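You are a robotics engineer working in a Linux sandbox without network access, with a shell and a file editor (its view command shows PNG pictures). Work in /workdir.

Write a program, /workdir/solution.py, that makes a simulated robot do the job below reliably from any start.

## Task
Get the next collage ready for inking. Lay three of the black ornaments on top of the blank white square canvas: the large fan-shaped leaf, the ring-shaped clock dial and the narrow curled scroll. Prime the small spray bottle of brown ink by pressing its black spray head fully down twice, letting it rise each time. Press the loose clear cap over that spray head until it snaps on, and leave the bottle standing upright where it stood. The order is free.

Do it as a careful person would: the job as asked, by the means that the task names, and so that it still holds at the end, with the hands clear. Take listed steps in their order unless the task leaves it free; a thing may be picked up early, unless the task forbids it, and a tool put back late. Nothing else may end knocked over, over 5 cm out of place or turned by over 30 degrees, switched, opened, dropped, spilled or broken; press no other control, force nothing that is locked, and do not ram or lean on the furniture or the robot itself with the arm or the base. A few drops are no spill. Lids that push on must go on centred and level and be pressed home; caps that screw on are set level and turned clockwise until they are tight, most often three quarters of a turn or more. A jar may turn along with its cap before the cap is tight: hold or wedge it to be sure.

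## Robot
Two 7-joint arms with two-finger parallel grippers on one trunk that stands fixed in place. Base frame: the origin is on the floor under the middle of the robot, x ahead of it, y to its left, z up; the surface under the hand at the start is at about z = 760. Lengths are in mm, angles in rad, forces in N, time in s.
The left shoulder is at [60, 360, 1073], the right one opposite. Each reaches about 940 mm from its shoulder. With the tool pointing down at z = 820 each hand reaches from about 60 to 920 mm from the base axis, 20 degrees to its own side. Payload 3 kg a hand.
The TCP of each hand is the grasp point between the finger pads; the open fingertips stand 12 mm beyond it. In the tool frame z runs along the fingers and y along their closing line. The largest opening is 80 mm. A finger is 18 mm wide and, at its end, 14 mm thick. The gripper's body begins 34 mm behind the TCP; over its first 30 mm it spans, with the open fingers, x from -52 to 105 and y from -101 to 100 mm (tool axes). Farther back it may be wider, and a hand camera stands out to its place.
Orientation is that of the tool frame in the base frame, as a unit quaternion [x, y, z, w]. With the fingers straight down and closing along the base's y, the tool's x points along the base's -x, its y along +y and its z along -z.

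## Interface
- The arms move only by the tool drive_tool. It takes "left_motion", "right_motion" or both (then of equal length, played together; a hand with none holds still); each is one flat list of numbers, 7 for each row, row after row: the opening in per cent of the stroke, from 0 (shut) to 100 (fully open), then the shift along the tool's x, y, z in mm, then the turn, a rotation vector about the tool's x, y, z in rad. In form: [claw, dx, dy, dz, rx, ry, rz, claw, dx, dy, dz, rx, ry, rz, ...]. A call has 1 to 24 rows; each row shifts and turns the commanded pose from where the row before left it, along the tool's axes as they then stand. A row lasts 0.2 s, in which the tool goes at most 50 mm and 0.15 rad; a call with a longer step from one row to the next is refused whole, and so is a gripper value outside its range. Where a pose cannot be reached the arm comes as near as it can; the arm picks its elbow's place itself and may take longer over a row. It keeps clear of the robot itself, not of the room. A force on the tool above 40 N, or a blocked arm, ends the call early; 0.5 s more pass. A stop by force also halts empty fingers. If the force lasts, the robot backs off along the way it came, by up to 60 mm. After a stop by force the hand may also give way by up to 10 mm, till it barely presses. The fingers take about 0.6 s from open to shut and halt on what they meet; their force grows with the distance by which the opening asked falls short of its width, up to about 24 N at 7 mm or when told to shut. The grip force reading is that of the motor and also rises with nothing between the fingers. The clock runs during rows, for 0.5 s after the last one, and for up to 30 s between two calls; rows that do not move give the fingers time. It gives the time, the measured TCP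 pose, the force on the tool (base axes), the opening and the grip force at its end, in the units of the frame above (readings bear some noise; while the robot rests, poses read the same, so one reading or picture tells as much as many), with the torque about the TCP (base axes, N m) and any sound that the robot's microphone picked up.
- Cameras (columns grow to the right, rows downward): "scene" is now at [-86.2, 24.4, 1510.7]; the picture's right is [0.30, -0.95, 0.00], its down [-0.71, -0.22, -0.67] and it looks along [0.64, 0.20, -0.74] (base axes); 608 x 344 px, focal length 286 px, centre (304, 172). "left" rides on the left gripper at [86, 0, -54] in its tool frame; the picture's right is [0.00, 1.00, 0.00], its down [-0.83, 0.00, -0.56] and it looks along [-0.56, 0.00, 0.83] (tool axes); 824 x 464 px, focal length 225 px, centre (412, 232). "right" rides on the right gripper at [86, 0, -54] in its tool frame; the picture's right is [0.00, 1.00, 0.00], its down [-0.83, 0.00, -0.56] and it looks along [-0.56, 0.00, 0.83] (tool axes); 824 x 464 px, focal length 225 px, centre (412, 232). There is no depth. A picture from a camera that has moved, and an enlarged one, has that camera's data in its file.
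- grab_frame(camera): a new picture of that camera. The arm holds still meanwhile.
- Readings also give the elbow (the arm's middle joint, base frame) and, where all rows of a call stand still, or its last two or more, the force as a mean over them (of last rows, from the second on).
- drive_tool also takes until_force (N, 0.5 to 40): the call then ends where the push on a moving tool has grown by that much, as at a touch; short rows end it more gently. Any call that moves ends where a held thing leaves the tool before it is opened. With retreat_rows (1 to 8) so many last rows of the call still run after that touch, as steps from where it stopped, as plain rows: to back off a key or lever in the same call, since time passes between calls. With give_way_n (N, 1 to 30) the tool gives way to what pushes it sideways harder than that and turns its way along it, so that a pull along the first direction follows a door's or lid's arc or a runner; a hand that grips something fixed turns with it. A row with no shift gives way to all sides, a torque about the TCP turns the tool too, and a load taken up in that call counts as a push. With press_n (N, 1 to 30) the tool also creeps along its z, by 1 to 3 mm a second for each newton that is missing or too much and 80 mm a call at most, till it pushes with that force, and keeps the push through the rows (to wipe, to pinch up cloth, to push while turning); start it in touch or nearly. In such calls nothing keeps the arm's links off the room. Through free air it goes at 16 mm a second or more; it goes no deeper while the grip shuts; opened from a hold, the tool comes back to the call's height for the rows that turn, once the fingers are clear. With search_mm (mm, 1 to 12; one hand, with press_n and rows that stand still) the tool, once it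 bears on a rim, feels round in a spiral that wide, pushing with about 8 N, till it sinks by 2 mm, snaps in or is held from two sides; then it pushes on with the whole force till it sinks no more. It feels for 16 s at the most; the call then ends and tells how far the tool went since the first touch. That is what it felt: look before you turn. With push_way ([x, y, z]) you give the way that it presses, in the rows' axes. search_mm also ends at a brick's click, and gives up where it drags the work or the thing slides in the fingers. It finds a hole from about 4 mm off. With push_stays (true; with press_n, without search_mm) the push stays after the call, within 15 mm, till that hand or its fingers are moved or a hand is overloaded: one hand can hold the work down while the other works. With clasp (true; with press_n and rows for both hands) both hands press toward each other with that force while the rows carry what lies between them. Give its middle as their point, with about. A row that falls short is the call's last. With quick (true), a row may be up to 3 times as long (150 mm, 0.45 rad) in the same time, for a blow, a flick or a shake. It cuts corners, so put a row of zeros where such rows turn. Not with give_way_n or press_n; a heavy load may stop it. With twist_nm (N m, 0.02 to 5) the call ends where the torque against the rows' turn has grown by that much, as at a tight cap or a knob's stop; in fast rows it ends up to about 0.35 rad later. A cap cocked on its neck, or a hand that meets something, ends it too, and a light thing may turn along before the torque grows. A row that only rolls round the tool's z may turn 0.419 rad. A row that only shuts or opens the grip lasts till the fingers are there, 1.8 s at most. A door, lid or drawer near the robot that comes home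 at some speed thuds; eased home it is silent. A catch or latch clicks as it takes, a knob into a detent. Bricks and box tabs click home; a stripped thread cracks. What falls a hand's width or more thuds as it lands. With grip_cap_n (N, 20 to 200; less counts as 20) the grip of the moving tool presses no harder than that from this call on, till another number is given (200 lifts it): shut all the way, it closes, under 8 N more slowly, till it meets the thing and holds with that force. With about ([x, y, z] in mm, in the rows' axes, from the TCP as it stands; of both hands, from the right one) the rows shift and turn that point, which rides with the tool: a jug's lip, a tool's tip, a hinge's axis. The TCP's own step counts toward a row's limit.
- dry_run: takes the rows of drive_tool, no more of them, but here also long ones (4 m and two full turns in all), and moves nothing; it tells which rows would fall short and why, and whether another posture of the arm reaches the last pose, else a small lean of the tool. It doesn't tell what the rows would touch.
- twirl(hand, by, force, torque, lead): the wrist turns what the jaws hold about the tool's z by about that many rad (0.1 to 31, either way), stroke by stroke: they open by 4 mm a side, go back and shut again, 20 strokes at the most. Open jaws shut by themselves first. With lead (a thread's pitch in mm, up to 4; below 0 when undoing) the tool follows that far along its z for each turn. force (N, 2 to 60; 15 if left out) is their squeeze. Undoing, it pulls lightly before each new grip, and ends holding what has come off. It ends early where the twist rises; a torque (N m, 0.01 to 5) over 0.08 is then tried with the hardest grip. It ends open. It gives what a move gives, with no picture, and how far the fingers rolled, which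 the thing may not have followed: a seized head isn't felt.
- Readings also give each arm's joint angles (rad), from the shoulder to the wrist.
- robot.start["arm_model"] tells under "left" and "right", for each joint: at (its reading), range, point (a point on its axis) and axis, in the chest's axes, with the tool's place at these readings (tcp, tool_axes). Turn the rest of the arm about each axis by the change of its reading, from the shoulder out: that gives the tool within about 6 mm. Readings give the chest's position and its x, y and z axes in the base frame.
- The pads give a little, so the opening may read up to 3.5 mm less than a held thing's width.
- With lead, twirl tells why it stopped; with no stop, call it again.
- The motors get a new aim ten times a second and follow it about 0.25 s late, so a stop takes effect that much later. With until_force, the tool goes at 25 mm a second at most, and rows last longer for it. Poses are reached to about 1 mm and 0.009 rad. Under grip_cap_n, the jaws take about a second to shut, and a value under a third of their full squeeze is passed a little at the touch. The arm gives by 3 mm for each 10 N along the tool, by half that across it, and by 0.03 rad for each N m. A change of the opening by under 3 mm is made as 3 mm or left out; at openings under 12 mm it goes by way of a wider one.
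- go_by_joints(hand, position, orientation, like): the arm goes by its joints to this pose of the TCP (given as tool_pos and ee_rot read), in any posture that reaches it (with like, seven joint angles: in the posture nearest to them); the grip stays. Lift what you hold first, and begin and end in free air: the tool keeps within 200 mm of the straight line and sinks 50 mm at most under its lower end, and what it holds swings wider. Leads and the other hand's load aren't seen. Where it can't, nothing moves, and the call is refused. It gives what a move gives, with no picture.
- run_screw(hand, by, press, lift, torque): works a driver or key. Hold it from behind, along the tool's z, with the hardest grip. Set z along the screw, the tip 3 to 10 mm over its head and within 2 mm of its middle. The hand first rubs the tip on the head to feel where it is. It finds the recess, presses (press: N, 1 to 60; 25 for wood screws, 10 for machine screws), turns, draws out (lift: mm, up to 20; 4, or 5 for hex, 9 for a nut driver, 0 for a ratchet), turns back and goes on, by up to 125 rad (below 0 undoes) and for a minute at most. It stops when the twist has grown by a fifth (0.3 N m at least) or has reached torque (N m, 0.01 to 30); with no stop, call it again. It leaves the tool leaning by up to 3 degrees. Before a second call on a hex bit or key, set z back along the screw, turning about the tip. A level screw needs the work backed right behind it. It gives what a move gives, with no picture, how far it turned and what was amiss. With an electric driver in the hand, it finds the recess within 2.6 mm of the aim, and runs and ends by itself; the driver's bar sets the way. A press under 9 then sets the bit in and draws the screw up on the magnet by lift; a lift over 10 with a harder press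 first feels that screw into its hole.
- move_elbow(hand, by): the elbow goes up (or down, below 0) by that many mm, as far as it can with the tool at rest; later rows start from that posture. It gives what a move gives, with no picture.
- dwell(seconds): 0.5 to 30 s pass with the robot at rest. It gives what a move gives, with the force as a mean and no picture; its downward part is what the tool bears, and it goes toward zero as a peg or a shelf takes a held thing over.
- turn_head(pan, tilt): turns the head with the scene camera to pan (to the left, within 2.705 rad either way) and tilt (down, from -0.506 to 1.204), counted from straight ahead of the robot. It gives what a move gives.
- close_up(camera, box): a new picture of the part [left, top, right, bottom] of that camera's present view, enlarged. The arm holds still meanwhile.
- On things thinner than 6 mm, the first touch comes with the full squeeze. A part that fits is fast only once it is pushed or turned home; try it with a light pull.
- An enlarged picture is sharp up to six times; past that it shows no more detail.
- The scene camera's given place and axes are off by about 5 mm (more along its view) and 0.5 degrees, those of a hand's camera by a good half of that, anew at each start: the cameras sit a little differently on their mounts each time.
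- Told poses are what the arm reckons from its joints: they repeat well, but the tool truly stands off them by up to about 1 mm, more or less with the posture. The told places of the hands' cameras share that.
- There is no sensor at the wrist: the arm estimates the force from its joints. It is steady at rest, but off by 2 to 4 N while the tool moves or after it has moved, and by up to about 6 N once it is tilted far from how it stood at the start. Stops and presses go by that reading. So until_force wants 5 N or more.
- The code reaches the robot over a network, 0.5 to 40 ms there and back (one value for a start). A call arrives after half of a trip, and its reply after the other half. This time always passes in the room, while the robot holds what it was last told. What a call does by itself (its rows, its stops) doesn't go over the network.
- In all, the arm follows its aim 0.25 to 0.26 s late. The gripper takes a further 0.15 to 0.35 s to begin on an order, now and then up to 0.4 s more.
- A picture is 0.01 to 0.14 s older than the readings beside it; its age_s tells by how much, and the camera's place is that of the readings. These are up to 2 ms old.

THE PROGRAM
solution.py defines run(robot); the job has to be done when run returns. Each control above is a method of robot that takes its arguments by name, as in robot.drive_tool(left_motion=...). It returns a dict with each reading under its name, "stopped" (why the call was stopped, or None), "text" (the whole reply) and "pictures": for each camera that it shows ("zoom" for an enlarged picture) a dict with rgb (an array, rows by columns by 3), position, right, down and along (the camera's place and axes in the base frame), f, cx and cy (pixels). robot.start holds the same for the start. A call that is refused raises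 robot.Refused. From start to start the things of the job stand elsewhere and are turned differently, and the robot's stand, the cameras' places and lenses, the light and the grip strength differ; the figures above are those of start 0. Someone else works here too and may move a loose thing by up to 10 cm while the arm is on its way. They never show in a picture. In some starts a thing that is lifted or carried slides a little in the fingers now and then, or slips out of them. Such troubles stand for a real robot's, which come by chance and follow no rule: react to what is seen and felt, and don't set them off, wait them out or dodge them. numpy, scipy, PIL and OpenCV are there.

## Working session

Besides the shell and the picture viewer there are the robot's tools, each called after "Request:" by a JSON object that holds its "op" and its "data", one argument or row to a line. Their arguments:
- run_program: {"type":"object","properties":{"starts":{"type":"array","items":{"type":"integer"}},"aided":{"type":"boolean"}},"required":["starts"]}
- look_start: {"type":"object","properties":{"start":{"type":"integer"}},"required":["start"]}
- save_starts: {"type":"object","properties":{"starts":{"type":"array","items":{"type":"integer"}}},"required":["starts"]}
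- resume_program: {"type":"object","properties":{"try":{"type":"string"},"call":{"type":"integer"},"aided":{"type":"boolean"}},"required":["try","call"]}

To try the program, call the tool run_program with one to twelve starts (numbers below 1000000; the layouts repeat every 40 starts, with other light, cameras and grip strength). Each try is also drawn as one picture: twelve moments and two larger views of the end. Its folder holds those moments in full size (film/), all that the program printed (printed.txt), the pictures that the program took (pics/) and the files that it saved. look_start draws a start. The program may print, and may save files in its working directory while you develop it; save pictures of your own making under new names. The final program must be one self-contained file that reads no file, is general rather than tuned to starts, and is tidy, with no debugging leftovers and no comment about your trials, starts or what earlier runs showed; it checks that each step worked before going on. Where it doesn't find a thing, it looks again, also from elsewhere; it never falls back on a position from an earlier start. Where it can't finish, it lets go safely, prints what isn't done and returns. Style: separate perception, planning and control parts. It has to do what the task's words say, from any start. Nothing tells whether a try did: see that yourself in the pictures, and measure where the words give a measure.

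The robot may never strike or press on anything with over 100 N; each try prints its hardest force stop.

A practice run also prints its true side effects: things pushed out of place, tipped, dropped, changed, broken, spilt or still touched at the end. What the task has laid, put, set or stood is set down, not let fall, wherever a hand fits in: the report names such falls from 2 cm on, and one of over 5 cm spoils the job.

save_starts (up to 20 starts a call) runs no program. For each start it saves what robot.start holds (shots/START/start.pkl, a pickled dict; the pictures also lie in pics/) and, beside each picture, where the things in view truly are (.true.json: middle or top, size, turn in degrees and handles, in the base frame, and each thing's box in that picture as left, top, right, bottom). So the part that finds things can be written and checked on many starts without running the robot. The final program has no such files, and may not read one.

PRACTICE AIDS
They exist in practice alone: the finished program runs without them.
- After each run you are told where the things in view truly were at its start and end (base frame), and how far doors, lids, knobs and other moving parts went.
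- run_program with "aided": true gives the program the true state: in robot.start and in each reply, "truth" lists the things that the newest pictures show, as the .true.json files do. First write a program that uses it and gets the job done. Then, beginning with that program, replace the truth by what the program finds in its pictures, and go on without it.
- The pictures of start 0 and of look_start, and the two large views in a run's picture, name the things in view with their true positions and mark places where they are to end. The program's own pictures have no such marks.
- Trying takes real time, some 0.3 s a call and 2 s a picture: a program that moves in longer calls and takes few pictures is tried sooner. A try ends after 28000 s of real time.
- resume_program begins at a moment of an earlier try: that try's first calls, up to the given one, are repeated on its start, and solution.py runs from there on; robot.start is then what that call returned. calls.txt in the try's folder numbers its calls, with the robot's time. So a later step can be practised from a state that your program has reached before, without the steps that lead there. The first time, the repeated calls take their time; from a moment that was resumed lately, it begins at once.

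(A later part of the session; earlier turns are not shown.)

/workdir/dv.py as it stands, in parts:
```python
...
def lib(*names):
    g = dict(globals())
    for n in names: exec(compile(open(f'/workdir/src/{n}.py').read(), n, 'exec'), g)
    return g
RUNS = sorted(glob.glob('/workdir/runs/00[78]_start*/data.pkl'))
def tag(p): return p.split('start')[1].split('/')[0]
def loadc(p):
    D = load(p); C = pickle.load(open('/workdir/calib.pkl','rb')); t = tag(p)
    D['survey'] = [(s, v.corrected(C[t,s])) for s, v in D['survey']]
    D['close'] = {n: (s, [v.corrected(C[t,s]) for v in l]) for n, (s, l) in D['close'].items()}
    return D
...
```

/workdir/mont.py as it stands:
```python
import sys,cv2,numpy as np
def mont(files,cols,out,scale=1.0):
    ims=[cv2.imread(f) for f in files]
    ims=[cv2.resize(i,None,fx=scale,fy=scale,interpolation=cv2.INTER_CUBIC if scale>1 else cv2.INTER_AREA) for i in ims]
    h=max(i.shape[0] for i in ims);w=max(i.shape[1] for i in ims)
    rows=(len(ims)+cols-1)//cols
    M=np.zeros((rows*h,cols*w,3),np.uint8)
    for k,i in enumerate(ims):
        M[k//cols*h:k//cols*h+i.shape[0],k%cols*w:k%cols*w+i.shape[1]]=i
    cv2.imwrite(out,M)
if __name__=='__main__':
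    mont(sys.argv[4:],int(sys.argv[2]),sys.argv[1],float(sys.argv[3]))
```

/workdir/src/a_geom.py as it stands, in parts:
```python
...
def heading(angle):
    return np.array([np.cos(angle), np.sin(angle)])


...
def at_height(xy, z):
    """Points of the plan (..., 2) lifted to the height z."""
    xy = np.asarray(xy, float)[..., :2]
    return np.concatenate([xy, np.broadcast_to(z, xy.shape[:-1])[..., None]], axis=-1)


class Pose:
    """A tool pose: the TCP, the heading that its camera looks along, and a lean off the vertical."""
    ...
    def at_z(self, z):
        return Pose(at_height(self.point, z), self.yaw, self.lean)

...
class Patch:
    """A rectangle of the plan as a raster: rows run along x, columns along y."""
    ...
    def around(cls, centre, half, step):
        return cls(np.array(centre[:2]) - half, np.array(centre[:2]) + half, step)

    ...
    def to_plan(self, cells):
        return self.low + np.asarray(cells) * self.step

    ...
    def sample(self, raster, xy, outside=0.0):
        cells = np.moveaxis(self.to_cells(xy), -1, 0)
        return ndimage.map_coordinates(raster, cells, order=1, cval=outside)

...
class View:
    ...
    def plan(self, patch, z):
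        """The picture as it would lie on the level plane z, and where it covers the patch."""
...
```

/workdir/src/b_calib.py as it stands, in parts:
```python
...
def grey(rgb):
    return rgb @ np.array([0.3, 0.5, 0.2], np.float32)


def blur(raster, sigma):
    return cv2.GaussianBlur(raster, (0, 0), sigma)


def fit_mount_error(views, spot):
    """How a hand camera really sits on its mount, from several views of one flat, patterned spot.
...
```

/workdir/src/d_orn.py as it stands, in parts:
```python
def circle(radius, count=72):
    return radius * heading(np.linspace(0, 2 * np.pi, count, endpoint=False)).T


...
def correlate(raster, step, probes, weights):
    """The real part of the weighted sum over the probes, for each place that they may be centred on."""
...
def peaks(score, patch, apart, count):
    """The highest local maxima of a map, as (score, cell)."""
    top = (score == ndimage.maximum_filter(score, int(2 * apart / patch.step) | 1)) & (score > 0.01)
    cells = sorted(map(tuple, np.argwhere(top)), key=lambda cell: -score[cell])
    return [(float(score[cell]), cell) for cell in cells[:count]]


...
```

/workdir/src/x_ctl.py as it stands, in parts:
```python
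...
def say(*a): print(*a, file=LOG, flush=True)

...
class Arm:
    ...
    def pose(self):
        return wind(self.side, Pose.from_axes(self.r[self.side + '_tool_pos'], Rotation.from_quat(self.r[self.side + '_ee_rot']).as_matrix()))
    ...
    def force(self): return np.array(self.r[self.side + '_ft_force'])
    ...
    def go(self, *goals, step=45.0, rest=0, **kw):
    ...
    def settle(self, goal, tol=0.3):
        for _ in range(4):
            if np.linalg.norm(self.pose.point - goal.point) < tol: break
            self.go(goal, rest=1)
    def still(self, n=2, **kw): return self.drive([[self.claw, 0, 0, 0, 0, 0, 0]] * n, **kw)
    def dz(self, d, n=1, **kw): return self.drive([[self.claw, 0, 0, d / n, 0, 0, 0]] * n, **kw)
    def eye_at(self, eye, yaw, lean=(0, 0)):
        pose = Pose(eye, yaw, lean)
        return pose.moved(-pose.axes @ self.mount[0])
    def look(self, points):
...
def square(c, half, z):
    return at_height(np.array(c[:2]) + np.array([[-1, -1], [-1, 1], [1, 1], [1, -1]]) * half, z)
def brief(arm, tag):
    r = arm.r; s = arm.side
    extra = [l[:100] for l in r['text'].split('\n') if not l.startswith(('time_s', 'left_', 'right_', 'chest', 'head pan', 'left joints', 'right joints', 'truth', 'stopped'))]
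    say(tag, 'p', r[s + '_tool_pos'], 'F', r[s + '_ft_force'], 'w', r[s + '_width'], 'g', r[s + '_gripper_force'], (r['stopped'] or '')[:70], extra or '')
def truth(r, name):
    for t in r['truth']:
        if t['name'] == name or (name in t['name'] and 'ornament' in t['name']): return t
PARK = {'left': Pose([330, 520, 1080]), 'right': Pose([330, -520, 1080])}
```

View /workdir/v/a.png

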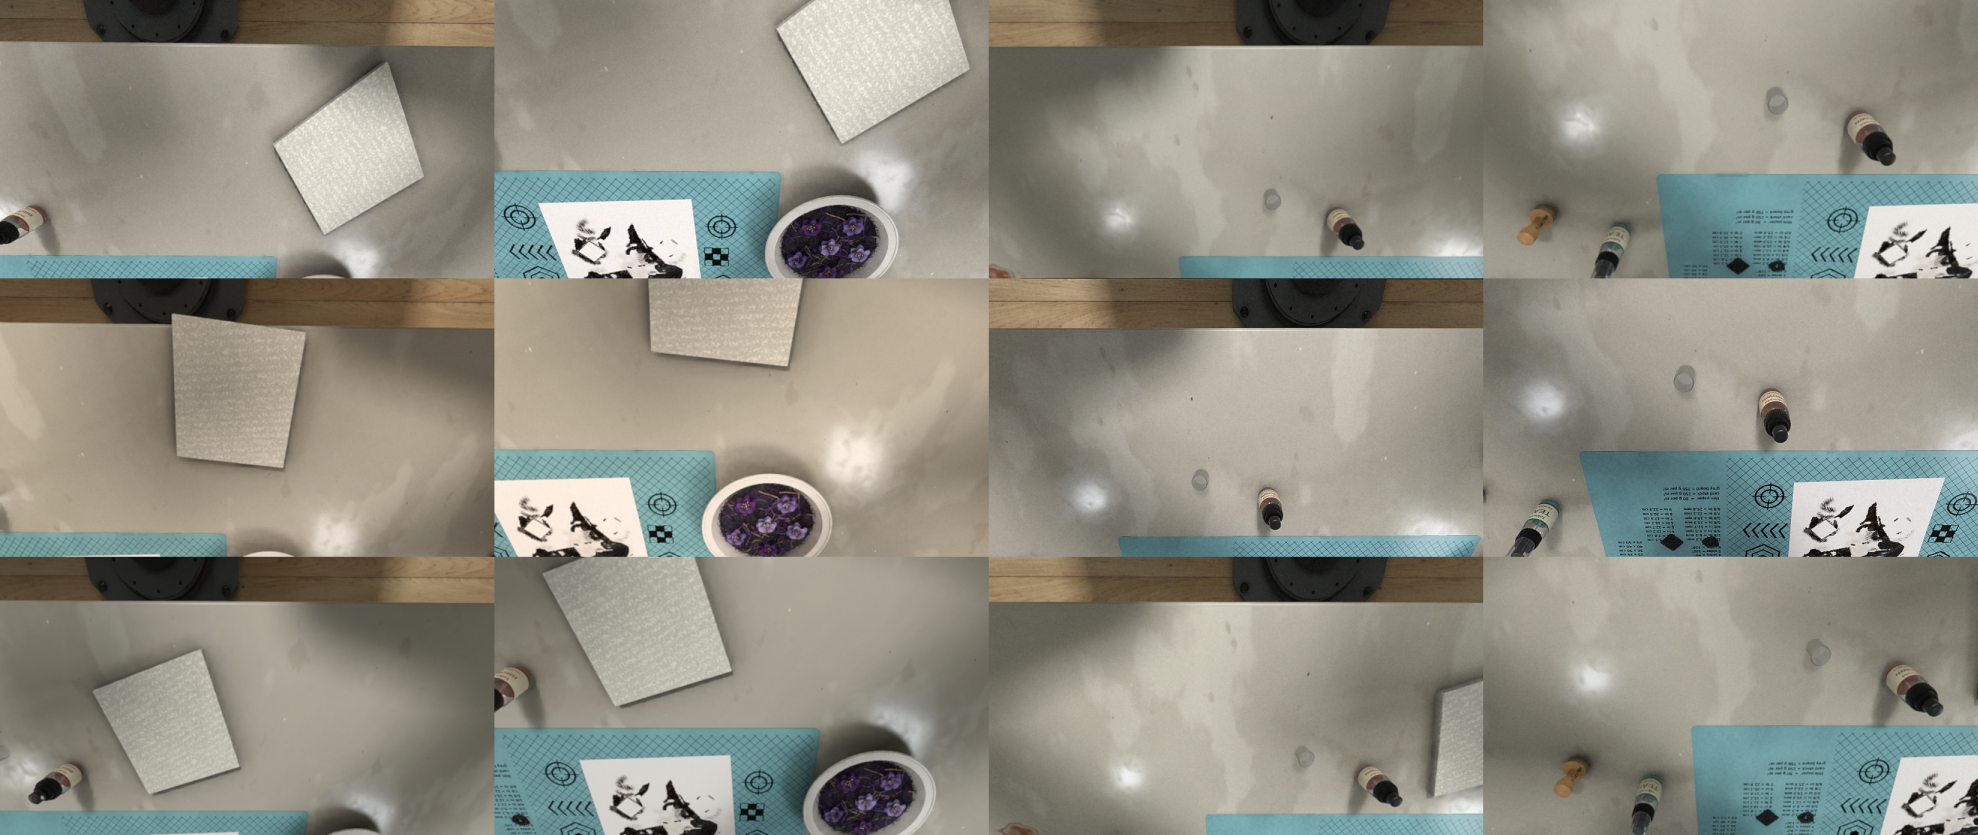

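```bash
cd /workdir && cat > src/e_round.py <<'EOF'


def edges(image, seen, step, sigma, faint):
    """Edges as complex numbers (x + iy) of size below 1 that point to the brighter side."""
    level = blur(np.log(grey(image) + 10.0), sigma / step)
    slope = (cv2.Sobel(level, cv2.CV_32F, 0, 1) + 1j * cv2.Sobel(level, cv2.CV_32F, 1, 0)) / (8 * step)
    return slope / (abs(slope) + faint) * seen


def locate_disc(view, near, radius, half):
    """Centre, radius and match of a dark disc at the height of near, from a view straight down on it."""
    patch = Patch.around(near, half + radius + 3.0, 0.2)
    field = edges(*view.plan(patch, near[2]), patch.step, 0.3, 0.08)
    unit = circle(1.0)
    weights = (unit[:, 0] - 1j * unit[:, 1]) / len(unit)
    _, cell, size = max((*peaks(correlate(field, patch.step, size * unit, weights) + 1.0, patch, 5.0, 1)[0], size)
                        for size in radius + np.array([-0.5, 0.0, 0.5]))
    start = np.array([*patch.to_plan(cell), size])
    fit = minimize(lambda u: -(patch.sample(field, u[:2] + u[2] * unit) @ weights).real, start, method="Nelder-Mead",
                   options=dict(initial_simplex=start + 0.3 * np.eye(4, 3), xatol=0.01, fatol=1e-5))
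    return at_height(fit.x[:2], near[2]), fit.x[2], -fit.fun
EOF
cat > t1.py <<'EOF'
from dv import *
globals().update(lib('b_calib','c_plastic','d_orn','e_round'))
np.set_printoptions(precision=2,suppress=True)
for p in RUNS:
    D=loadc(p); out=[]
    t=time.time()
    for n,m,z,i,r in (('brown ink mister clear overcap',None,790,0,11),('brown ink mister clear overcap',None,790,1,11),('brown ink mister spray head',None,836,0,13.3),('brown ink mister spray head','bottle2',836,0,13.3)):
        c=np.array(D['truth'][n]['centre'])
        v=D['close'][m or n][1][i]
        x,r,s=locate_disc(v,at_height(c,z),r,8)
        out.append(f'{x[:2]-c[:2]} {r:.2f} {s:.2f}')
    print(tag(p),' | '.join(out),round(time.time()-t,1))
EOF
python t1.py
```

```text
9 [-0.09 -1.42] 11.18 0.81 | [-0.37 -1.12] 11.41 0.38 | [-0.28 -1.65] 13.22 0.93 | [-0.22 -1.5 ] 13.08 0.95 0.2
0 [0.85 1.26] 11.12 0.81 | [0.07 1.74] 11.41 0.45 | [0.76 1.23] 13.10 0.92 | [0.68 1.37] 12.97 0.95 0.1
11 [0.93 0.91] 11.17 0.81 | [0.18 1.27] 11.06 0.36 | [0.95 0.9 ] 13.25 0.93 | [0.79 0.6 ] 13.11 0.95 0.1
12 [ 0.38 -1.18] 11.05 0.81 | [-0.26 -0.59] 11.25 0.45 | [ 0.45 -1.33] 13.00 0.92 | [ 0.01 -1.23] 12.92 0.95 0.1
2 [-1.22  0.24] 11.21 0.81 | [-1.55  0.55] 11.53 0.46 | [-1.11  0.72] 13.20 0.92 | [-0.79  0.22] 13.12 0.95 0.1
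44 [-0.09  1.41] 11.21 0.82 | [-0.59  0.99] 11.50 0.46 | [-0.23  1.23] 13.27 0.92 | [-0.06  0.63] 13.12 0.95 0.1
5 [-0.56 -1.37] 11.21 0.81 | [-0.81 -0.61] 11.48 0.46 | [-0.88 -1.46] 13.22 0.92 | [-0.43 -0.57] 13.11 0.95 0.1
56 [0.82 0.59] 11.25 0.82 | [1.03 0.07] 11.42 0.40 | [0.5  0.36] 13.39 0.92 | [0.73 0.52] 13.19 0.95 0.1
7 [ 0.7  -1.36] 11.07 0.81 | [-0.17 -0.17] 11.27 0.46 | [ 0.49 -1.29] 13.04 0.92 | [ 0.53 -0.62] 12.97 0.95 0.1
```

```bash
cd /workdir && cat > src/x_cap.py <<'EOF'

def calibrate(A, sg):
    spot = np.array([620, sg * 60.]); vs=[]
    for yaw, h, back, tilt in ((0.9, 260, 0, 0), (-0.5, 220, 120, 0), (-1.9, 300, -40, 0.35), (-3.2, 240, 40, 0)):
        yaw *= sg
        A.go(A.eye_at([*(spot - back * heading(yaw)), 760 + h], yaw, tilt * heading(yaw + np.pi / 2)), rest=2)
        vs.append(A.look(square(spot, 75, 760)))
    A.mount_error, z = fit_mount_error(vs, spot)
    say('calib', A.mount_error, z)

def disc(A, c, z, r, yaw, h=190):
    c = at_height(c, z)
    for _ in range(2):
        A.go(A.eye_at(c + [0, 0, h], yaw), rest=2)
        c, rr, s = locate_disc(A.look(square(c, 22, z)), c, r, 7)
        say('disc', c, rr, s)
    return c

def run(robot):
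    np.set_printoptions(precision=2, suppress=True)
    shared = {'r': robot.start}
    arms = {s: Arm(robot, s, shared) for s in ('left', 'right')}
    L, R = arms['left'], arms['right']
    T = {t['name']: t for t in robot.start['truth']}
    L.go(PARK['left'])
    calibrate(R, -1)
    b = np.array(T['brown ink mister spray head']['centre'])
    c = b + [-30, -100, 0]
    yaw = -0.3
    b = disc(R, b, 836, 13.2, yaw)
    c = disc(R, c, 790, 11.2, yaw)
    R.claw = 55
    R.go(Pose(at_height(c, 840), yaw))
    R.go(Pose(at_height(c, 800), yaw), rest=1)
    R.settle(Pose(at_height(c, 786), yaw)); brief(R, 'at cap')
    R.claw = 0; R.still(1, grip_cap_n=20); brief(R, 'grip')
    off = c - R.pose.point; off = np.append(heading(yaw) * (off[:2] @ heading(yaw)), 0); z0 = R.pose.point[2]; say('off', off)
    R.go(R.pose.at_z(910)); brief(R, 'lift')
    R.go(Pose(at_height(b - off, 910), yaw), rest=2)
    R.look(square(R.pose.point, 30, 895))
    R.settle(Pose(at_height(b - off, z0 + 106 + 3), yaw)); brief(R, 'over')
    R.settle(Pose(at_height(b - off, z0 + 88 + 3), yaw), 0.2); brief(R, 'over'); say('err', R.pose.point - (b - off))
    R.look(square(R.pose.point, 35, 860))
    for i in range(22):
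        R.dz(1.0); brief(R, f'd{R.pose.point[2] - z0 + 760:.1f}')
        if R.force[2] > 30: break
    R.look(square(R.pose.point, 35, 860))
    R.claw = 60; R.still(1); brief(R, 'open')
    R.go(R.pose.at_z(930)); 
    R.go(R.eye_at(at_height(b, 980) - 110 * at_height(heading(yaw), 0), yaw), rest=2)
    R.look(square(b, 35, 850))
    say(truth(shared['r'], 'brown ink mister clear overcap'))
EOF
cat src/a_geom.py src/b_calib.py src/c_plastic.py src/d_orn.py src/e_round.py src/x_ctl.py src/x_cap.py > solution.py
```

```text
(no output)
```

Request:
{"op": "run_program", "data": {
  "starts": [4,7],
  "aided": true
}}

```text
start 4: the program ran to its end; ended at 63 s after 61 calls; force stops 0; side effects: brown mister tipped; brown mister was pushed out of place; picture: runs/009_start4/film.png
truly, at the start (base frame, mm): acanthus leaf ornament middle [682.0, 122.0, 764.0], turned -90.0 degrees; blank canvas middle [334.0, 102.0, 768.0], turned 2.0 degrees; clock dial ornament middle [662.0, 187.0, 763.0], turned 10.0 degrees; scroll ornament middle [700.0, 42.0, 763.0], turned -90.0 degrees; brown ink mister spray head middle [420.0, -70.0, 859.0], slid to -0.0 (shut 0.0, open 5.0); brown ink mister pump collar middle [420.0, -70.0, 806.0], turned -90.0 degrees; teal ink mister spray head middle [580.0, -380.0, 859.0], slid to -0.0 (shut 0.0, open 5.0); teal ink mister clear overcap middle [580.0, -380.0, 856.0], turned -90.0 degrees; teal ink mister pump collar middle [580.0, -380.0, 806.0], turned -90.0 degrees; brown ink mister middle [420.0, -70.0, 797.0], turned -90.0 degrees; paper violet middle [616.0, 328.0, 789.0], turned -90.0 degrees; keyhole ornament middle [650.0, -150.0, 763.0], turned -90.0 degrees; filigree diamond ornament middle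 [650.0, -210.0, 762.0], turned -90.0 degrees; brown ink mister clear overcap middle [390.0, -170.0, 775.0], turned -90.0 degrees; paper violet middle [558.0, 342.0, 789.0], turned -90.0 degrees; paper violet middle [593.0, 371.0, 789.0], turned -90.0 degrees
truly, at the end (base frame, mm): acanthus leaf ornament middle [682.0, 122.0, 764.0], turned -90.0 degrees; blank canvas middle [334.0, 102.0, 768.0], turned 2.0 degrees; clock dial ornament middle [662.0, 187.0, 763.0], turned 10.0 degrees; scroll ornament middle [700.0, 42.0, 763.0], turned -90.0 degrees; brown ink mister spray head middle [452.0, 38.0, 774.0], slid to -0.0 (shut 0.0, open 5.0); brown ink mister pump collar middle [443.0, -14.0, 774.0], turned -10.0 degrees; brown ink mister clear overcap middle [422.0, -70.0, 776.0], turned -89.0 degrees; brown ink mister middle [441.0, -23.0, 774.0], turned -10.0 degrees; keyhole ornament middle [650.0, -150.0, 763.0], turned -90.0 degrees; filigree diamond ornament middle [650.0, -210.0, 762.0], turned -90.0 degrees; paint-stained paper sheet middle [684.0, 80.0, 762.0], its own corners [[532.0, 180.0, 761.0], [540.0, -30.0, 761.0], [828.0, -14.0, 778.0], [829.0, 190.0, 765.0]], 100% lying open; teal ink mister spray head middle [580.0, -380.0, 859.0], slid to -0.0 (shut 0.0, open 5.0); teal ink mister clear overcap middle [580.0, -380.0, 856.0], turned -90.0 degrees; silicone craft mat middle [725.0, -10.0, 760.0], turned -90.0 degrees; teal ink mister pump collar middle [580.0, -380.0, 806.0], turned -90.0 degrees; teal ink mister middle [580.0, -380.0, 797.0], turned -90.0 degrees
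truly, parts that move: brown ink mister spray head slides from 0 (shut) to 5 (open) mm: -0 at the start, -0 to -0 on the way, -0 at the end; teal ink mister spray head slides from 0 (shut) to 5 (open) mm: -0 at the start, -0 to -0 on the way, -0 at the end; water mister spray head slides from 0 (shut) to 5 (open) mm: -0 at the start, -0 to -0 on the way, -0 at the end

start 7: the program ran to its end; ended at 66 s after 63 calls; force stops 0; side effects: none; picture: runs/009_start7/film.png
truly, at the start (base frame, mm): acanthus leaf ornament middle [682.0, 172.0, 764.0], turned -90.0 degrees; blank canvas middle [395.0, 421.0, 768.0], turned 100.0 degrees; clock dial ornament middle [593.0, 250.0, 763.0], turned 62.0 degrees; scroll ornament middle [700.0, 92.0, 763.0], turned -90.0 degrees; brown ink mister spray head middle [420.0, -20.0, 859.0], slid to -0.0 (shut 0.0, open 5.0); brown ink mister pump collar middle [420.0, -20.0, 806.0], turned -90.0 degrees; brown ink mister middle [420.0, -20.0, 797.0], turned -90.0 degrees; brown ink mister clear overcap middle [390.0, -120.0, 775.0], turned -90.0 degrees; keyhole ornament middle [650.0, -100.0, 763.0], turned -90.0 degrees; filigree diamond ornament middle [650.0, -160.0, 762.0], turned -90.0 degrees; paper violet middle [558.0, 392.0, 789.0], turned -90.0 degrees; teal ink mister spray head middle [580.0, -330.0, 859.0], slid to -0.0 (shut 0.0, open 5.0); teal ink mister clear overcap middle [580.0, -330.0, 856.0], turned -90.0 degrees; paper violet middle [616.0, 378.0, 789.0], turned -90.0 degrees; paper violet middle [593.0, 421.0, 789.0], turned -90.0 degrees; paper violet middle [556.0, 448.0, 789.0], turned -90.0 degrees
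truly, at the end (base frame, mm): acanthus leaf ornament middle [682.0, 172.0, 764.0], turned -90.0 degrees; blank canvas middle [395.0, 421.0, 768.0], turned 100.0 degrees; clock dial ornament middle [593.0, 250.0, 763.0], turned 62.0 degrees; scroll ornament middle [700.0, 92.0, 763.0], turned -90.0 degrees; brown ink mister spray head middle [420.0, -20.0, 859.0], slid to -0.0 (shut 0.0, open 5.0); brown ink mister pump collar middle [420.0, -20.0, 806.0], turned -90.0 degrees; brown ink mister clear overcap middle [421.0, -20.0, 864.0], turned -89.0 degrees; brown ink mister middle [420.0, -20.0, 797.0], turned -90.0 degrees; keyhole ornament middle [650.0, -100.0, 763.0], turned -90.0 degrees; filigree diamond ornament middle [650.0, -160.0, 762.0], turned -90.0 degrees; paint-stained paper sheet middle [684.0, 130.0, 762.0], its own corners [[532.0, 230.0, 761.0], [540.0, 20.0, 761.0], [828.0, 36.0, 778.0], [829.0, 240.0, 765.0]], 100% lying open; silicone craft mat middle [725.0, 40.0, 760.0], turned -90.0 degrees; teal ink mister spray head middle [580.0, -330.0, 859.0], slid to -0.0 (shut 0.0, open 5.0); teal ink mister clear overcap middle [580.0, -330.0, 856.0], turned -90.0 degrees; paper violet middle [556.0, 448.0, 789.0], turned -90.0 degrees; teal ink mister pump collar middle [580.0, -330.0, 806.0], turned -90.0 degrees
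truly, parts that move: brown ink mister spray head slides from 0 (shut) to 5 (open) mm: -0 at the start, -0 to -0 on the way, -0 at the end; teal ink mister spray head slides from 0 (shut) to 5 (open) mm: -0 at the start, -0 to -0 on the way, -0 at the end; water mister spray head slides from 0 (shut) to 5 (open) mm: -0 at the start, -0 to -0 on the way, -0 at the end
```

```bash
cd /workdir && cat runs/009_start4/log.txt; echo; cat runs/009_start7/log.txt; ls runs/009_start4/pics
```

```text
calib [-0.95  0.91  5.33 -0.01  0.01  0.  ] 763.2767763779167
disc [420.28 -69.29 836.  ] 13.327563315133244 0.9170544046571862
disc [420.16 -69.4  836.  ] 13.32674596378094 0.917425550977917
disc [ 390.53 -169.22  790.  ] 11.28787946035316 0.8104956958711287
disc [ 390.57 -169.33  790.  ] 11.285968557568674 0.8145059058335952
at cap p [390.4, -169.2, 785.9] F [-1.0, 0.1, 0.8] w 43.9 g 0.1  
grip p [390.5, -169.2, 785.9] F [-0.9, 0.1, 0.7] w 23.5 g 18.3  
off [ 0.1  -0.03  0.  ]
lift p [391.1, -169.4, 910.8] F [-0.9, 0.4, -0.5] w 23.5 g 18.3  
over p [420.1, -69.7, 894.5] F [0.3, 0.1, -0.4] w 23.5 g 18.9  
over p [419.4, -69.3, 876.9] F [0.2, 1.1, 0.1] w 23.5 g 18.4  
err [-0.66  0.07 40.9 ]
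d850.1 p [419.6, -69.4, 876.0] F [0.8, 1.6, -0.5] w 23.5 g 18.7  
d848.9 p [419.4, -69.6, 874.8] F [0.9, 1.6, -0.2] w 23.5 g 18.9  
d847.7 p [419.4, -69.4, 873.6] F [0.8, 1.6, 0.2] w 23.5 g 18.2  
d847.0 p [419.3, -69.5, 872.9] F [0.4, 2.0, 0.3] w 23.5 g 18.4  
d845.8 p [419.4, -69.5, 871.7] F [0.5, 3.7, 0.1] w 23.5 g 18.3  
d844.9 p [419.4, -69.5, 870.8] F [1.2, 3.0, -0.2] w 23.5 g 18.5  
d843.9 p [419.2, -69.6, 869.8] F [1.0, 2.1, 0.6] w 23.5 g 18.8  
d842.9 p [419.3, -69.6, 868.8] F [0.5, 2.4, 0.6] w 23.5 g 19.1  
d841.6 p [419.4, -69.6, 867.5] F [0.7, 1.8, 0.5] w 23.5 g 18.7  
d841.7 p [419.3, -69.5, 867.6] F [0.6, 1.7, 0.5] w 23.5 g 18.1  
d840.2 p [419.2, -69.7, 866.1] F [0.8, 1.8, 0.6] w 23.5 g 18.4  
d839.3 p [419.7, -68.3, 865.2] F [1.3, 1.7, 1.2] w 23.5 g 18.1  
d838.1 p [419.4, -68.4, 864.0] F [1.2, 1.7, 0.8] w 23.5 g 18.5  
d837.2 p [419.4, -68.7, 863.1] F [0.8, 1.6, 0.5] w 23.5 g 19.0  
d836.2 p [419.5, -68.5, 862.1] F [1.1, 2.0, 0.4] w 23.5 g 18.4  
d835.1 p [419.1, -69.6, 861.0] F [-0.2, 1.6, 0.8] w 23.5 g 18.6  
d834.2 p [419.4, -68.4, 860.1] F [0.4, 1.2, 0.6] w 23.5 g 18.2  
d833.2 p [419.4, -68.4, 859.1] F [0.5, 1.0, 0.8] w 23.5 g 18.4  
d832.3 p [420.2, -69.6, 858.2] F [0.4, 1.9, 0.4] w 23.5 g 19.1  
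d831.1 p [420.1, -68.7, 857.0] F [0.2, 1.3, 0.3] w 23.5 g 18.4  
d830.1 p [419.7, -69.9, 856.0] F [0.1, 1.8, 0.1] w 23.5 g 18.5  
d829.0 p [420.2, -69.1, 854.9] F [-0.4, 0.7, 0.7] w 23.5 g 18.4  
open p [419.9, -69.2, 854.8] F [-0.1, 0.2, 0.0] w 47.6 g 0.0  
{'name': 'brown ink mister clear overcap', 'centre': [422.0, -70.0, 776.0], 'size': [26.0, 24.0, 31.0], 'yaw': -89.0, 'tilt': 0, 'foot_top_z': [760.0, 791.0]}

calib [-0.5   3.2  -3.98 -0.    0.    0.01] 761.1325287633872
disc [420.43 -21.17 836.  ] 13.21669044871072 0.9190073449177832
disc [420.44 -20.92 836.  ] 13.186195864946159 0.9200320665416866
disc [ 390.6  -121.37  790.  ] 11.191059161958766 0.8161778492335731
disc [ 390.75 -121.18  790.  ] 11.192143847792359 0.8158136464793933
at cap p [390.5, -121.3, 785.6] F [0.9, 0.1, 0.6] w 44.0 g 0.0  
grip p [390.5, -121.4, 785.6] F [0.9, 0.1, 0.8] w 23.6 g 17.8  
off [ 0.16 -0.05  0.  ]
lift p [391.3, -121.2, 910.1] F [0.8, 0.6, -0.3] w 23.6 g 18.7  
over p [421.1, -20.6, 894.4] F [0.1, -0.2, 0.4] w 23.6 g 18.0  
over p [420.3, -20.8, 876.7] F [-0.2, -0.6, 0.6] w 23.6 g 18.2  
err [ 0.02  0.07 40.7 ]
d850.2 p [420.4, -20.8, 875.8] F [-0.2, -0.9, 1.0] w 23.6 g 17.4  
d849.3 p [420.4, -20.7, 874.9] F [0.0, -0.9, 1.1] w 23.6 g 18.4  
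d848.3 p [420.4, -20.7, 873.9] F [0.1, -0.7, 1.0] w 23.6 g 17.5  
d848.0 p [420.5, -20.7, 873.6] F [-0.2, -0.9, 3.4] w 23.6 g 18.1  
d848.0 p [420.6, -21.1, 873.6] F [-0.6, 0.1, 5.9] w 23.5 g 17.7  
d848.0 p [420.7, -20.8, 873.6] F [-0.4, -0.4, 6.0] w 23.6 g 18.0  
d848.0 p [420.8, -20.6, 873.6] F [-0.4, -1.3, 8.3] w 23.6 g 17.9  
d848.0 p [421.0, -20.5, 873.6] F [-1.2, -0.1, 10.5] w 23.6 g 18.6  
d847.9 p [421.0, -20.3, 873.5] F [0.3, -1.9, 12.4] w 23.6 g 17.7  
d847.8 p [421.1, -20.2, 873.4] F [-0.2, -0.6, 14.3] w 23.6 g 17.7  
d847.8 p [421.3, -20.2, 873.4] F [-0.9, -1.3, 16.7] w 23.6 g 17.8  
d847.6 p [421.4, -20.0, 873.2] F [-1.2, -1.7, 18.9] w 23.6 g 18.1  
d847.7 p [421.6, -20.0, 873.3] F [-1.8, -2.5, 21.4] w 23.6 g 17.8  
d844.4 p [422.3, -19.7, 870.0] F [-0.2, -1.0, 17.0] w 23.8 g 17.9  
d844.4 p [422.1, -19.7, 870.0] F [1.0, -1.0, 18.5] w 23.7 g 18.7  
d844.4 p [422.1, -19.5, 870.0] F [0.6, -1.4, 20.8] w 23.7 g 18.2  
d844.3 p [422.1, -19.4, 869.9] F [-0.4, -2.5, 24.3] w 23.7 g 18.8  
d840.2 p [421.7, -19.7, 865.8] F [1.6, 0.8, 16.1] w 23.8 g 19.4  
d840.1 p [421.8, -19.6, 865.7] F [0.2, -1.4, 17.5] w 23.8 g 19.1  
d840.0 p [421.9, -19.5, 865.6] F [0.8, -1.7, 20.8] w 23.8 g 19.1  
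d840.0 p [421.9, -19.4, 865.6] F [-0.3, -0.5, 23.6] w 23.8 g 19.1  
d837.9 p [422.0, -19.5, 863.5] F [0.7, 0.8, 15.3] w 24.1 g 20.1  
open p [421.7, -19.8, 861.8] F [0.1, -0.7, 0.1] w 47.9 g 0.1  
{'name': 'brown ink mister clear overcap', 'centre': [421.0, -20.0, 864.0], 'size': [26.0, 24.0, 31.0], 'yaw': -89.0, 'tilt': 0, 'foot_top_z': [848.0, 879.0]}
000_left.json
000_left.png
000_right.json
000_right.png
000_scene.json
000_scene.png
004_zoom.json
004_zoom.png
006_zoom.json
006_zoom.png
009_zoom.json
009_zoom.png
011_zoom.json
011_zoom.png
015_zoom.json
015_zoom.png
017_zoom.json
017_zoom.png
019_zoom.json
019_zoom.png
022_zoom.json
022_zoom.png
030_zoom.json
030_zoom.png
040_zoom.json
040_zoom.png
066_zoom.json
066_zoom.png
071_zoom.json
071_zoom.png
```

```bash
cd /workdir && ls runs/009_start7/pics | tr '\n' ' '; python mont.py v/a.png 2 1.0 runs/009_start4/pics/030_zoom.png runs/009_start4/pics/040_zoom.png $(ls runs/009_start7/pics/*zoom.png | tail -4)
```

```text
000_left.json 000_left.png 000_right.json 000_right.png 000_scene.json 000_scene.png 003_zoom.json 003_zoom.png 006_zoom.json 006_zoom.png 008_zoom.json 008_zoom.png 011_zoom.json 011_zoom.png 015_zoom.json 015_zoom.png 017_zoom.json 017_zoom.png 019_zoom.json 019_zoom.png 022_zoom.json 022_zoom.png 034_zoom.json 034_zoom.png 043_zoom.json 043_zoom.png 069_zoom.json 069_zoom.png 074_zoom.json 074_zoom.png 
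```

View /workdir/v/a.png

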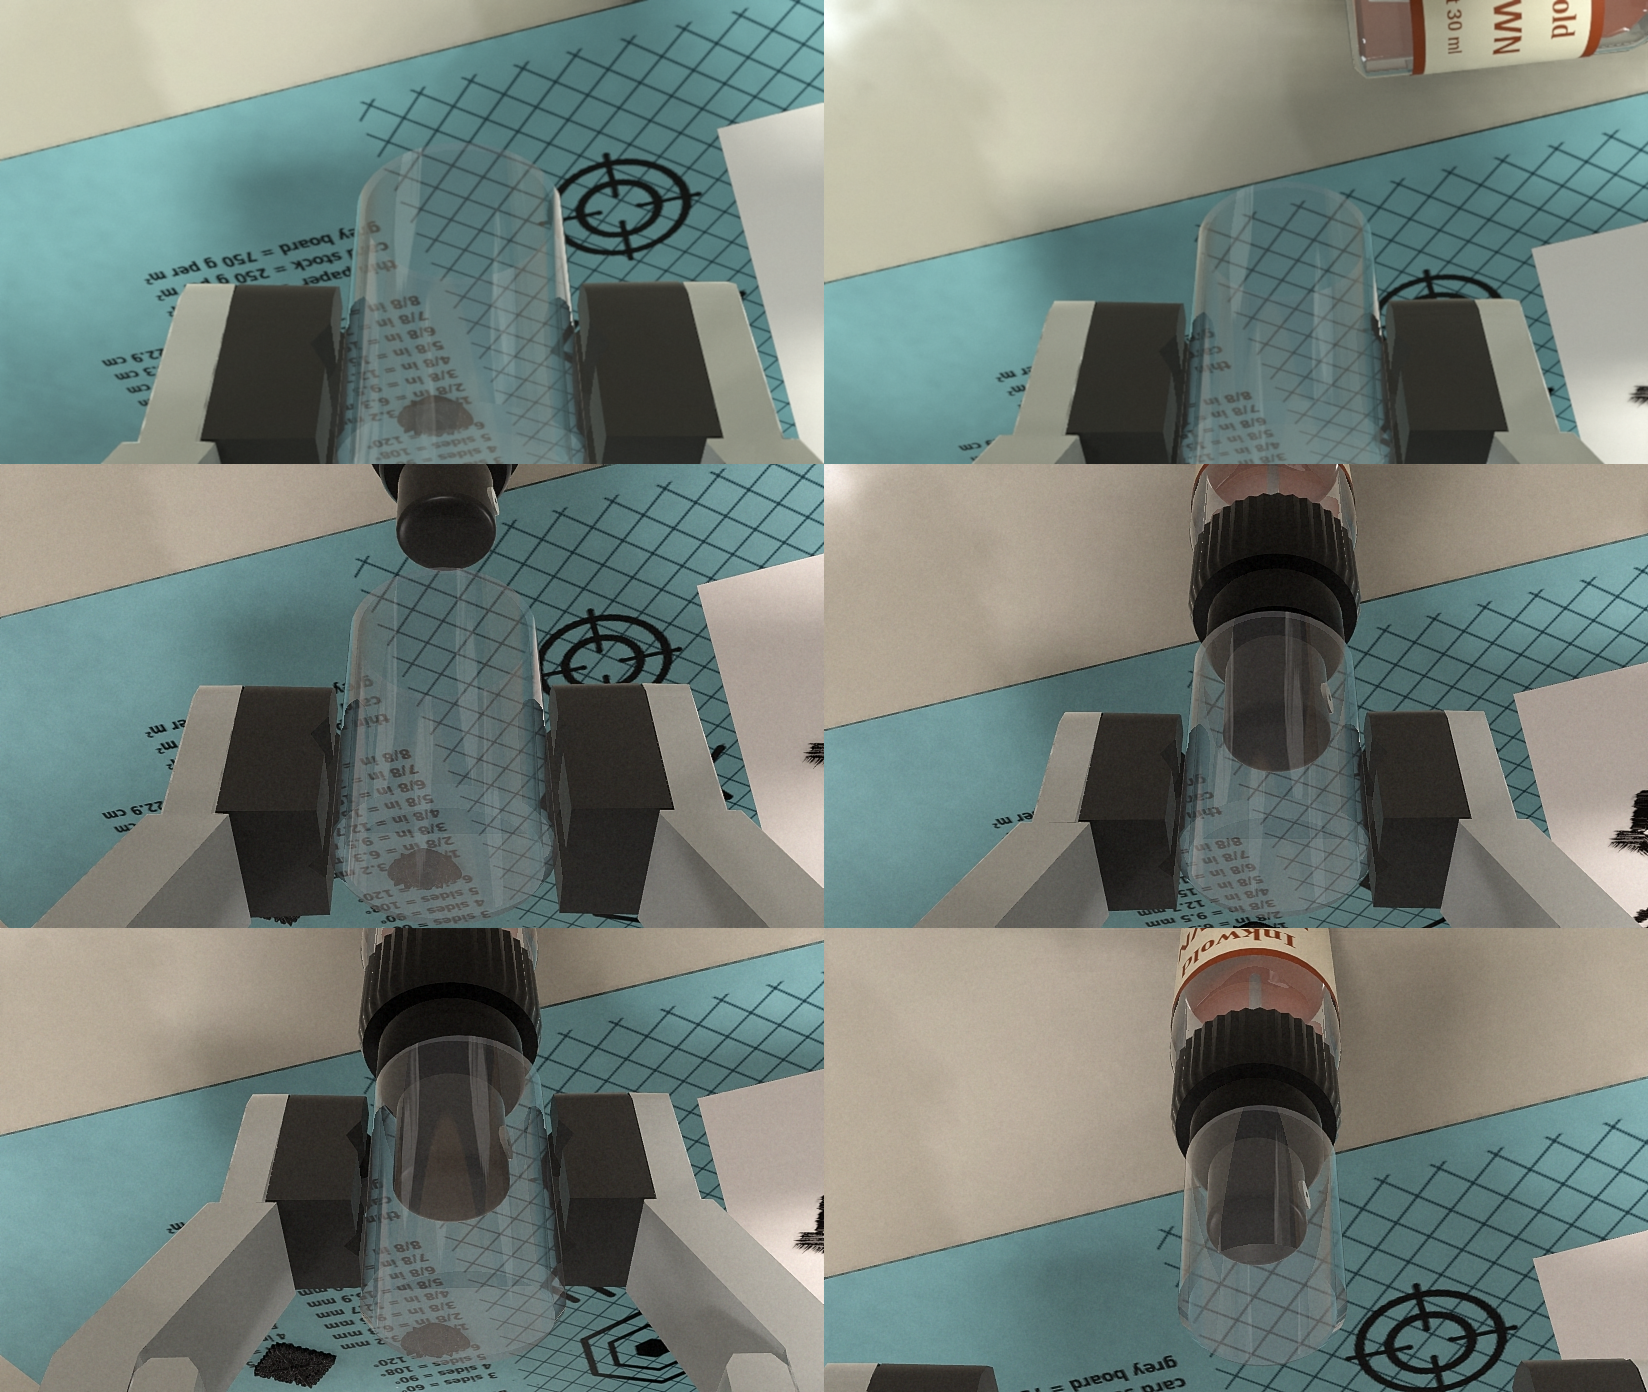

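```bash
cd /workdir && sed -i 's/yaw = -0.3/yaw = 1.28/; s/grip_cap_n=20/grip_cap_n=35/; s/for i in range(22):/for i in range(19):/' src/x_cap.py && cat src/a_geom.py src/b_calib.py src/c_plastic.py src/d_orn.py src/e_round.py src/x_ctl.py src/x_cap.py > solution.py
```

```text
(no output)
```

Request:
{"op": "run_program", "data": {
  "starts": [4,7],
  "aided": true
}}

```text
start 4: the program ran to its end; ended at 61 s after 60 calls; force stops 0; side effects: none; picture: runs/010_start4/film.png
truly, at the start (base frame, mm): acanthus leaf ornament middle [682.0, 122.0, 764.0], turned -90.0 degrees; blank canvas middle [334.0, 102.0, 768.0], turned 2.0 degrees; clock dial ornament middle [662.0, 187.0, 763.0], turned 10.0 degrees; scroll ornament middle [700.0, 42.0, 763.0], turned -90.0 degrees; brown ink mister spray head middle [420.0, -70.0, 859.0], slid to -0.0 (shut 0.0, open 5.0); brown ink mister pump collar middle [420.0, -70.0, 806.0], turned -90.0 degrees; teal ink mister spray head middle [580.0, -380.0, 859.0], slid to -0.0 (shut 0.0, open 5.0); teal ink mister clear overcap middle [580.0, -380.0, 856.0], turned -90.0 degrees; teal ink mister pump collar middle [580.0, -380.0, 806.0], turned -90.0 degrees; brown ink mister middle [420.0, -70.0, 797.0], turned -90.0 degrees; paper violet middle [616.0, 328.0, 789.0], turned -90.0 degrees; keyhole ornament middle [650.0, -150.0, 763.0], turned -90.0 degrees; filigree diamond ornament middle [650.0, -210.0, 762.0], turned -90.0 degrees; brown ink mister clear overcap middle [390.0, -170.0, 775.0], turned -90.0 degrees; paper violet middle [558.0, 342.0, 789.0], turned -90.0 degrees; paper violet middle [593.0, 371.0, 789.0], turned -90.0 degrees
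truly, at the end (base frame, mm): acanthus leaf ornament middle [682.0, 122.0, 764.0], turned -90.0 degrees; blank canvas middle [334.0, 102.0, 768.0], turned 2.0 degrees; clock dial ornament middle [662.0, 187.0, 763.0], turned 10.0 degrees; scroll ornament middle [700.0, 42.0, 763.0], turned -90.0 degrees; brown ink mister spray head middle [420.0, -70.0, 859.0], slid to -0.0 (shut 0.0, open 5.0); brown ink mister pump collar middle [420.0, -70.0, 806.0], turned -89.0 degrees; brown ink mister clear overcap middle [421.0, -70.0, 864.0], turned -91.0 degrees; brown ink mister middle [420.0, -70.0, 797.0], turned -89.0 degrees; keyhole ornament middle [650.0, -150.0, 763.0], turned -90.0 degrees; filigree diamond ornament middle [650.0, -210.0, 762.0], turned -90.0 degrees; teal ink mister pump collar middle [580.0, -380.0, 806.0], turned -90.0 degrees; teal ink mister middle [580.0, -380.0, 797.0], turned -90.0 degrees; paint-stained paper sheet middle [684.0, 80.0, 762.0], its own corners [[532.0, 180.0, 761.0], [540.0, -30.0, 761.0], [828.0, -14.0, 778.0], [829.0, 190.0, 765.0]], 100% lying open; silicone craft mat middle [725.0, -10.0, 760.0], turned -90.0 degrees; paper violet middle [556.0, 398.0, 789.0], turned -90.0 degrees; paper violet middle [558.0, 342.0, 789.0], turned -90.0 degrees
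truly, parts that move: brown ink mister spray head slides from 0 (shut) to 5 (open) mm: -0 at the start, -0 to -0 on the way, -0 at the end; teal ink mister spray head slides from 0 (shut) to 5 (open) mm: -0 at the start, -0 to -0 on the way, -0 at the end; water mister spray head slides from 0 (shut) to 5 (open) mm: -0 at the start, -0 to -0 on the way, -0 at the end

start 7: the program ran to its end; ended at 58 s after 57 calls; force stops 0; side effects: none; picture: runs/010_start7/film.png
truly, at the start (base frame, mm): acanthus leaf ornament middle [682.0, 172.0, 764.0], turned -90.0 degrees; blank canvas middle [395.0, 421.0, 768.0], turned 100.0 degrees; clock dial ornament middle [593.0, 250.0, 763.0], turned 62.0 degrees; scroll ornament middle [700.0, 92.0, 763.0], turned -90.0 degrees; brown ink mister spray head middle [420.0, -20.0, 859.0], slid to -0.0 (shut 0.0, open 5.0); brown ink mister pump collar middle [420.0, -20.0, 806.0], turned -90.0 degrees; brown ink mister middle [420.0, -20.0, 797.0], turned -90.0 degrees; brown ink mister clear overcap middle [390.0, -120.0, 775.0], turned -90.0 degrees; keyhole ornament middle [650.0, -100.0, 763.0], turned -90.0 degrees; filigree diamond ornament middle [650.0, -160.0, 762.0], turned -90.0 degrees; paper violet middle [558.0, 392.0, 789.0], turned -90.0 degrees; teal ink mister spray head middle [580.0, -330.0, 859.0], slid to -0.0 (shut 0.0, open 5.0); teal ink mister clear overcap middle [580.0, -330.0, 856.0], turned -90.0 degrees; paper violet middle [616.0, 378.0, 789.0], turned -90.0 degrees; paper violet middle [593.0, 421.0, 789.0], turned -90.0 degrees; paper violet middle [556.0, 448.0, 789.0], turned -90.0 degrees
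truly, at the end (base frame, mm): acanthus leaf ornament middle [682.0, 172.0, 764.0], turned -90.0 degrees; blank canvas middle [395.0, 421.0, 768.0], turned 100.0 degrees; clock dial ornament middle [593.0, 250.0, 763.0], turned 62.0 degrees; scroll ornament middle [700.0, 92.0, 763.0], turned -90.0 degrees; brown ink mister spray head middle [419.0, -23.0, 859.0], slid to -0.0 (shut 0.0, open 5.0); brown ink mister pump collar middle [419.0, -23.0, 806.0], turned -90.0 degrees; brown ink mister clear overcap middle [419.0, -23.0, 858.0], turned -93.0 degrees; brown ink mister middle [419.0, -23.0, 797.0], turned -90.0 degrees; keyhole ornament middle [650.0, -100.0, 763.0], turned -90.0 degrees; filigree diamond ornament middle [650.0, -160.0, 762.0], turned -90.0 degrees; teal ink mister pump collar middle [580.0, -330.0, 806.0], turned -90.0 degrees; teal ink mister middle [580.0, -330.0, 797.0], turned -90.0 degrees; paint-stained paper sheet middle [684.0, 130.0, 762.0], its own corners [[532.0, 230.0, 761.0], [540.0, 20.0, 761.0], [828.0, 36.0, 778.0], [829.0, 240.0, 765.0]], 100% lying open; silicone craft mat middle [725.0, 40.0, 760.0], turned -90.0 degrees; paper violet middle [556.0, 448.0, 789.0], turned -90.0 degrees; paper violet middle [558.0, 392.0, 789.0], turned -90.0 degrees
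truly, parts that move: brown ink mister spray head slides from 0 (shut) to 5 (open) mm: -0 at the start, -0 to -0 on the way, -0 at the end; teal ink mister spray head slides from 0 (shut) to 5 (open) mm: -0 at the start, -0 to -0 on the way, -0 at the end; water mister spray head slides from 0 (shut) to 5 (open) mm: -0 at the start, -0 to -0 on the way, -0 at the end
```

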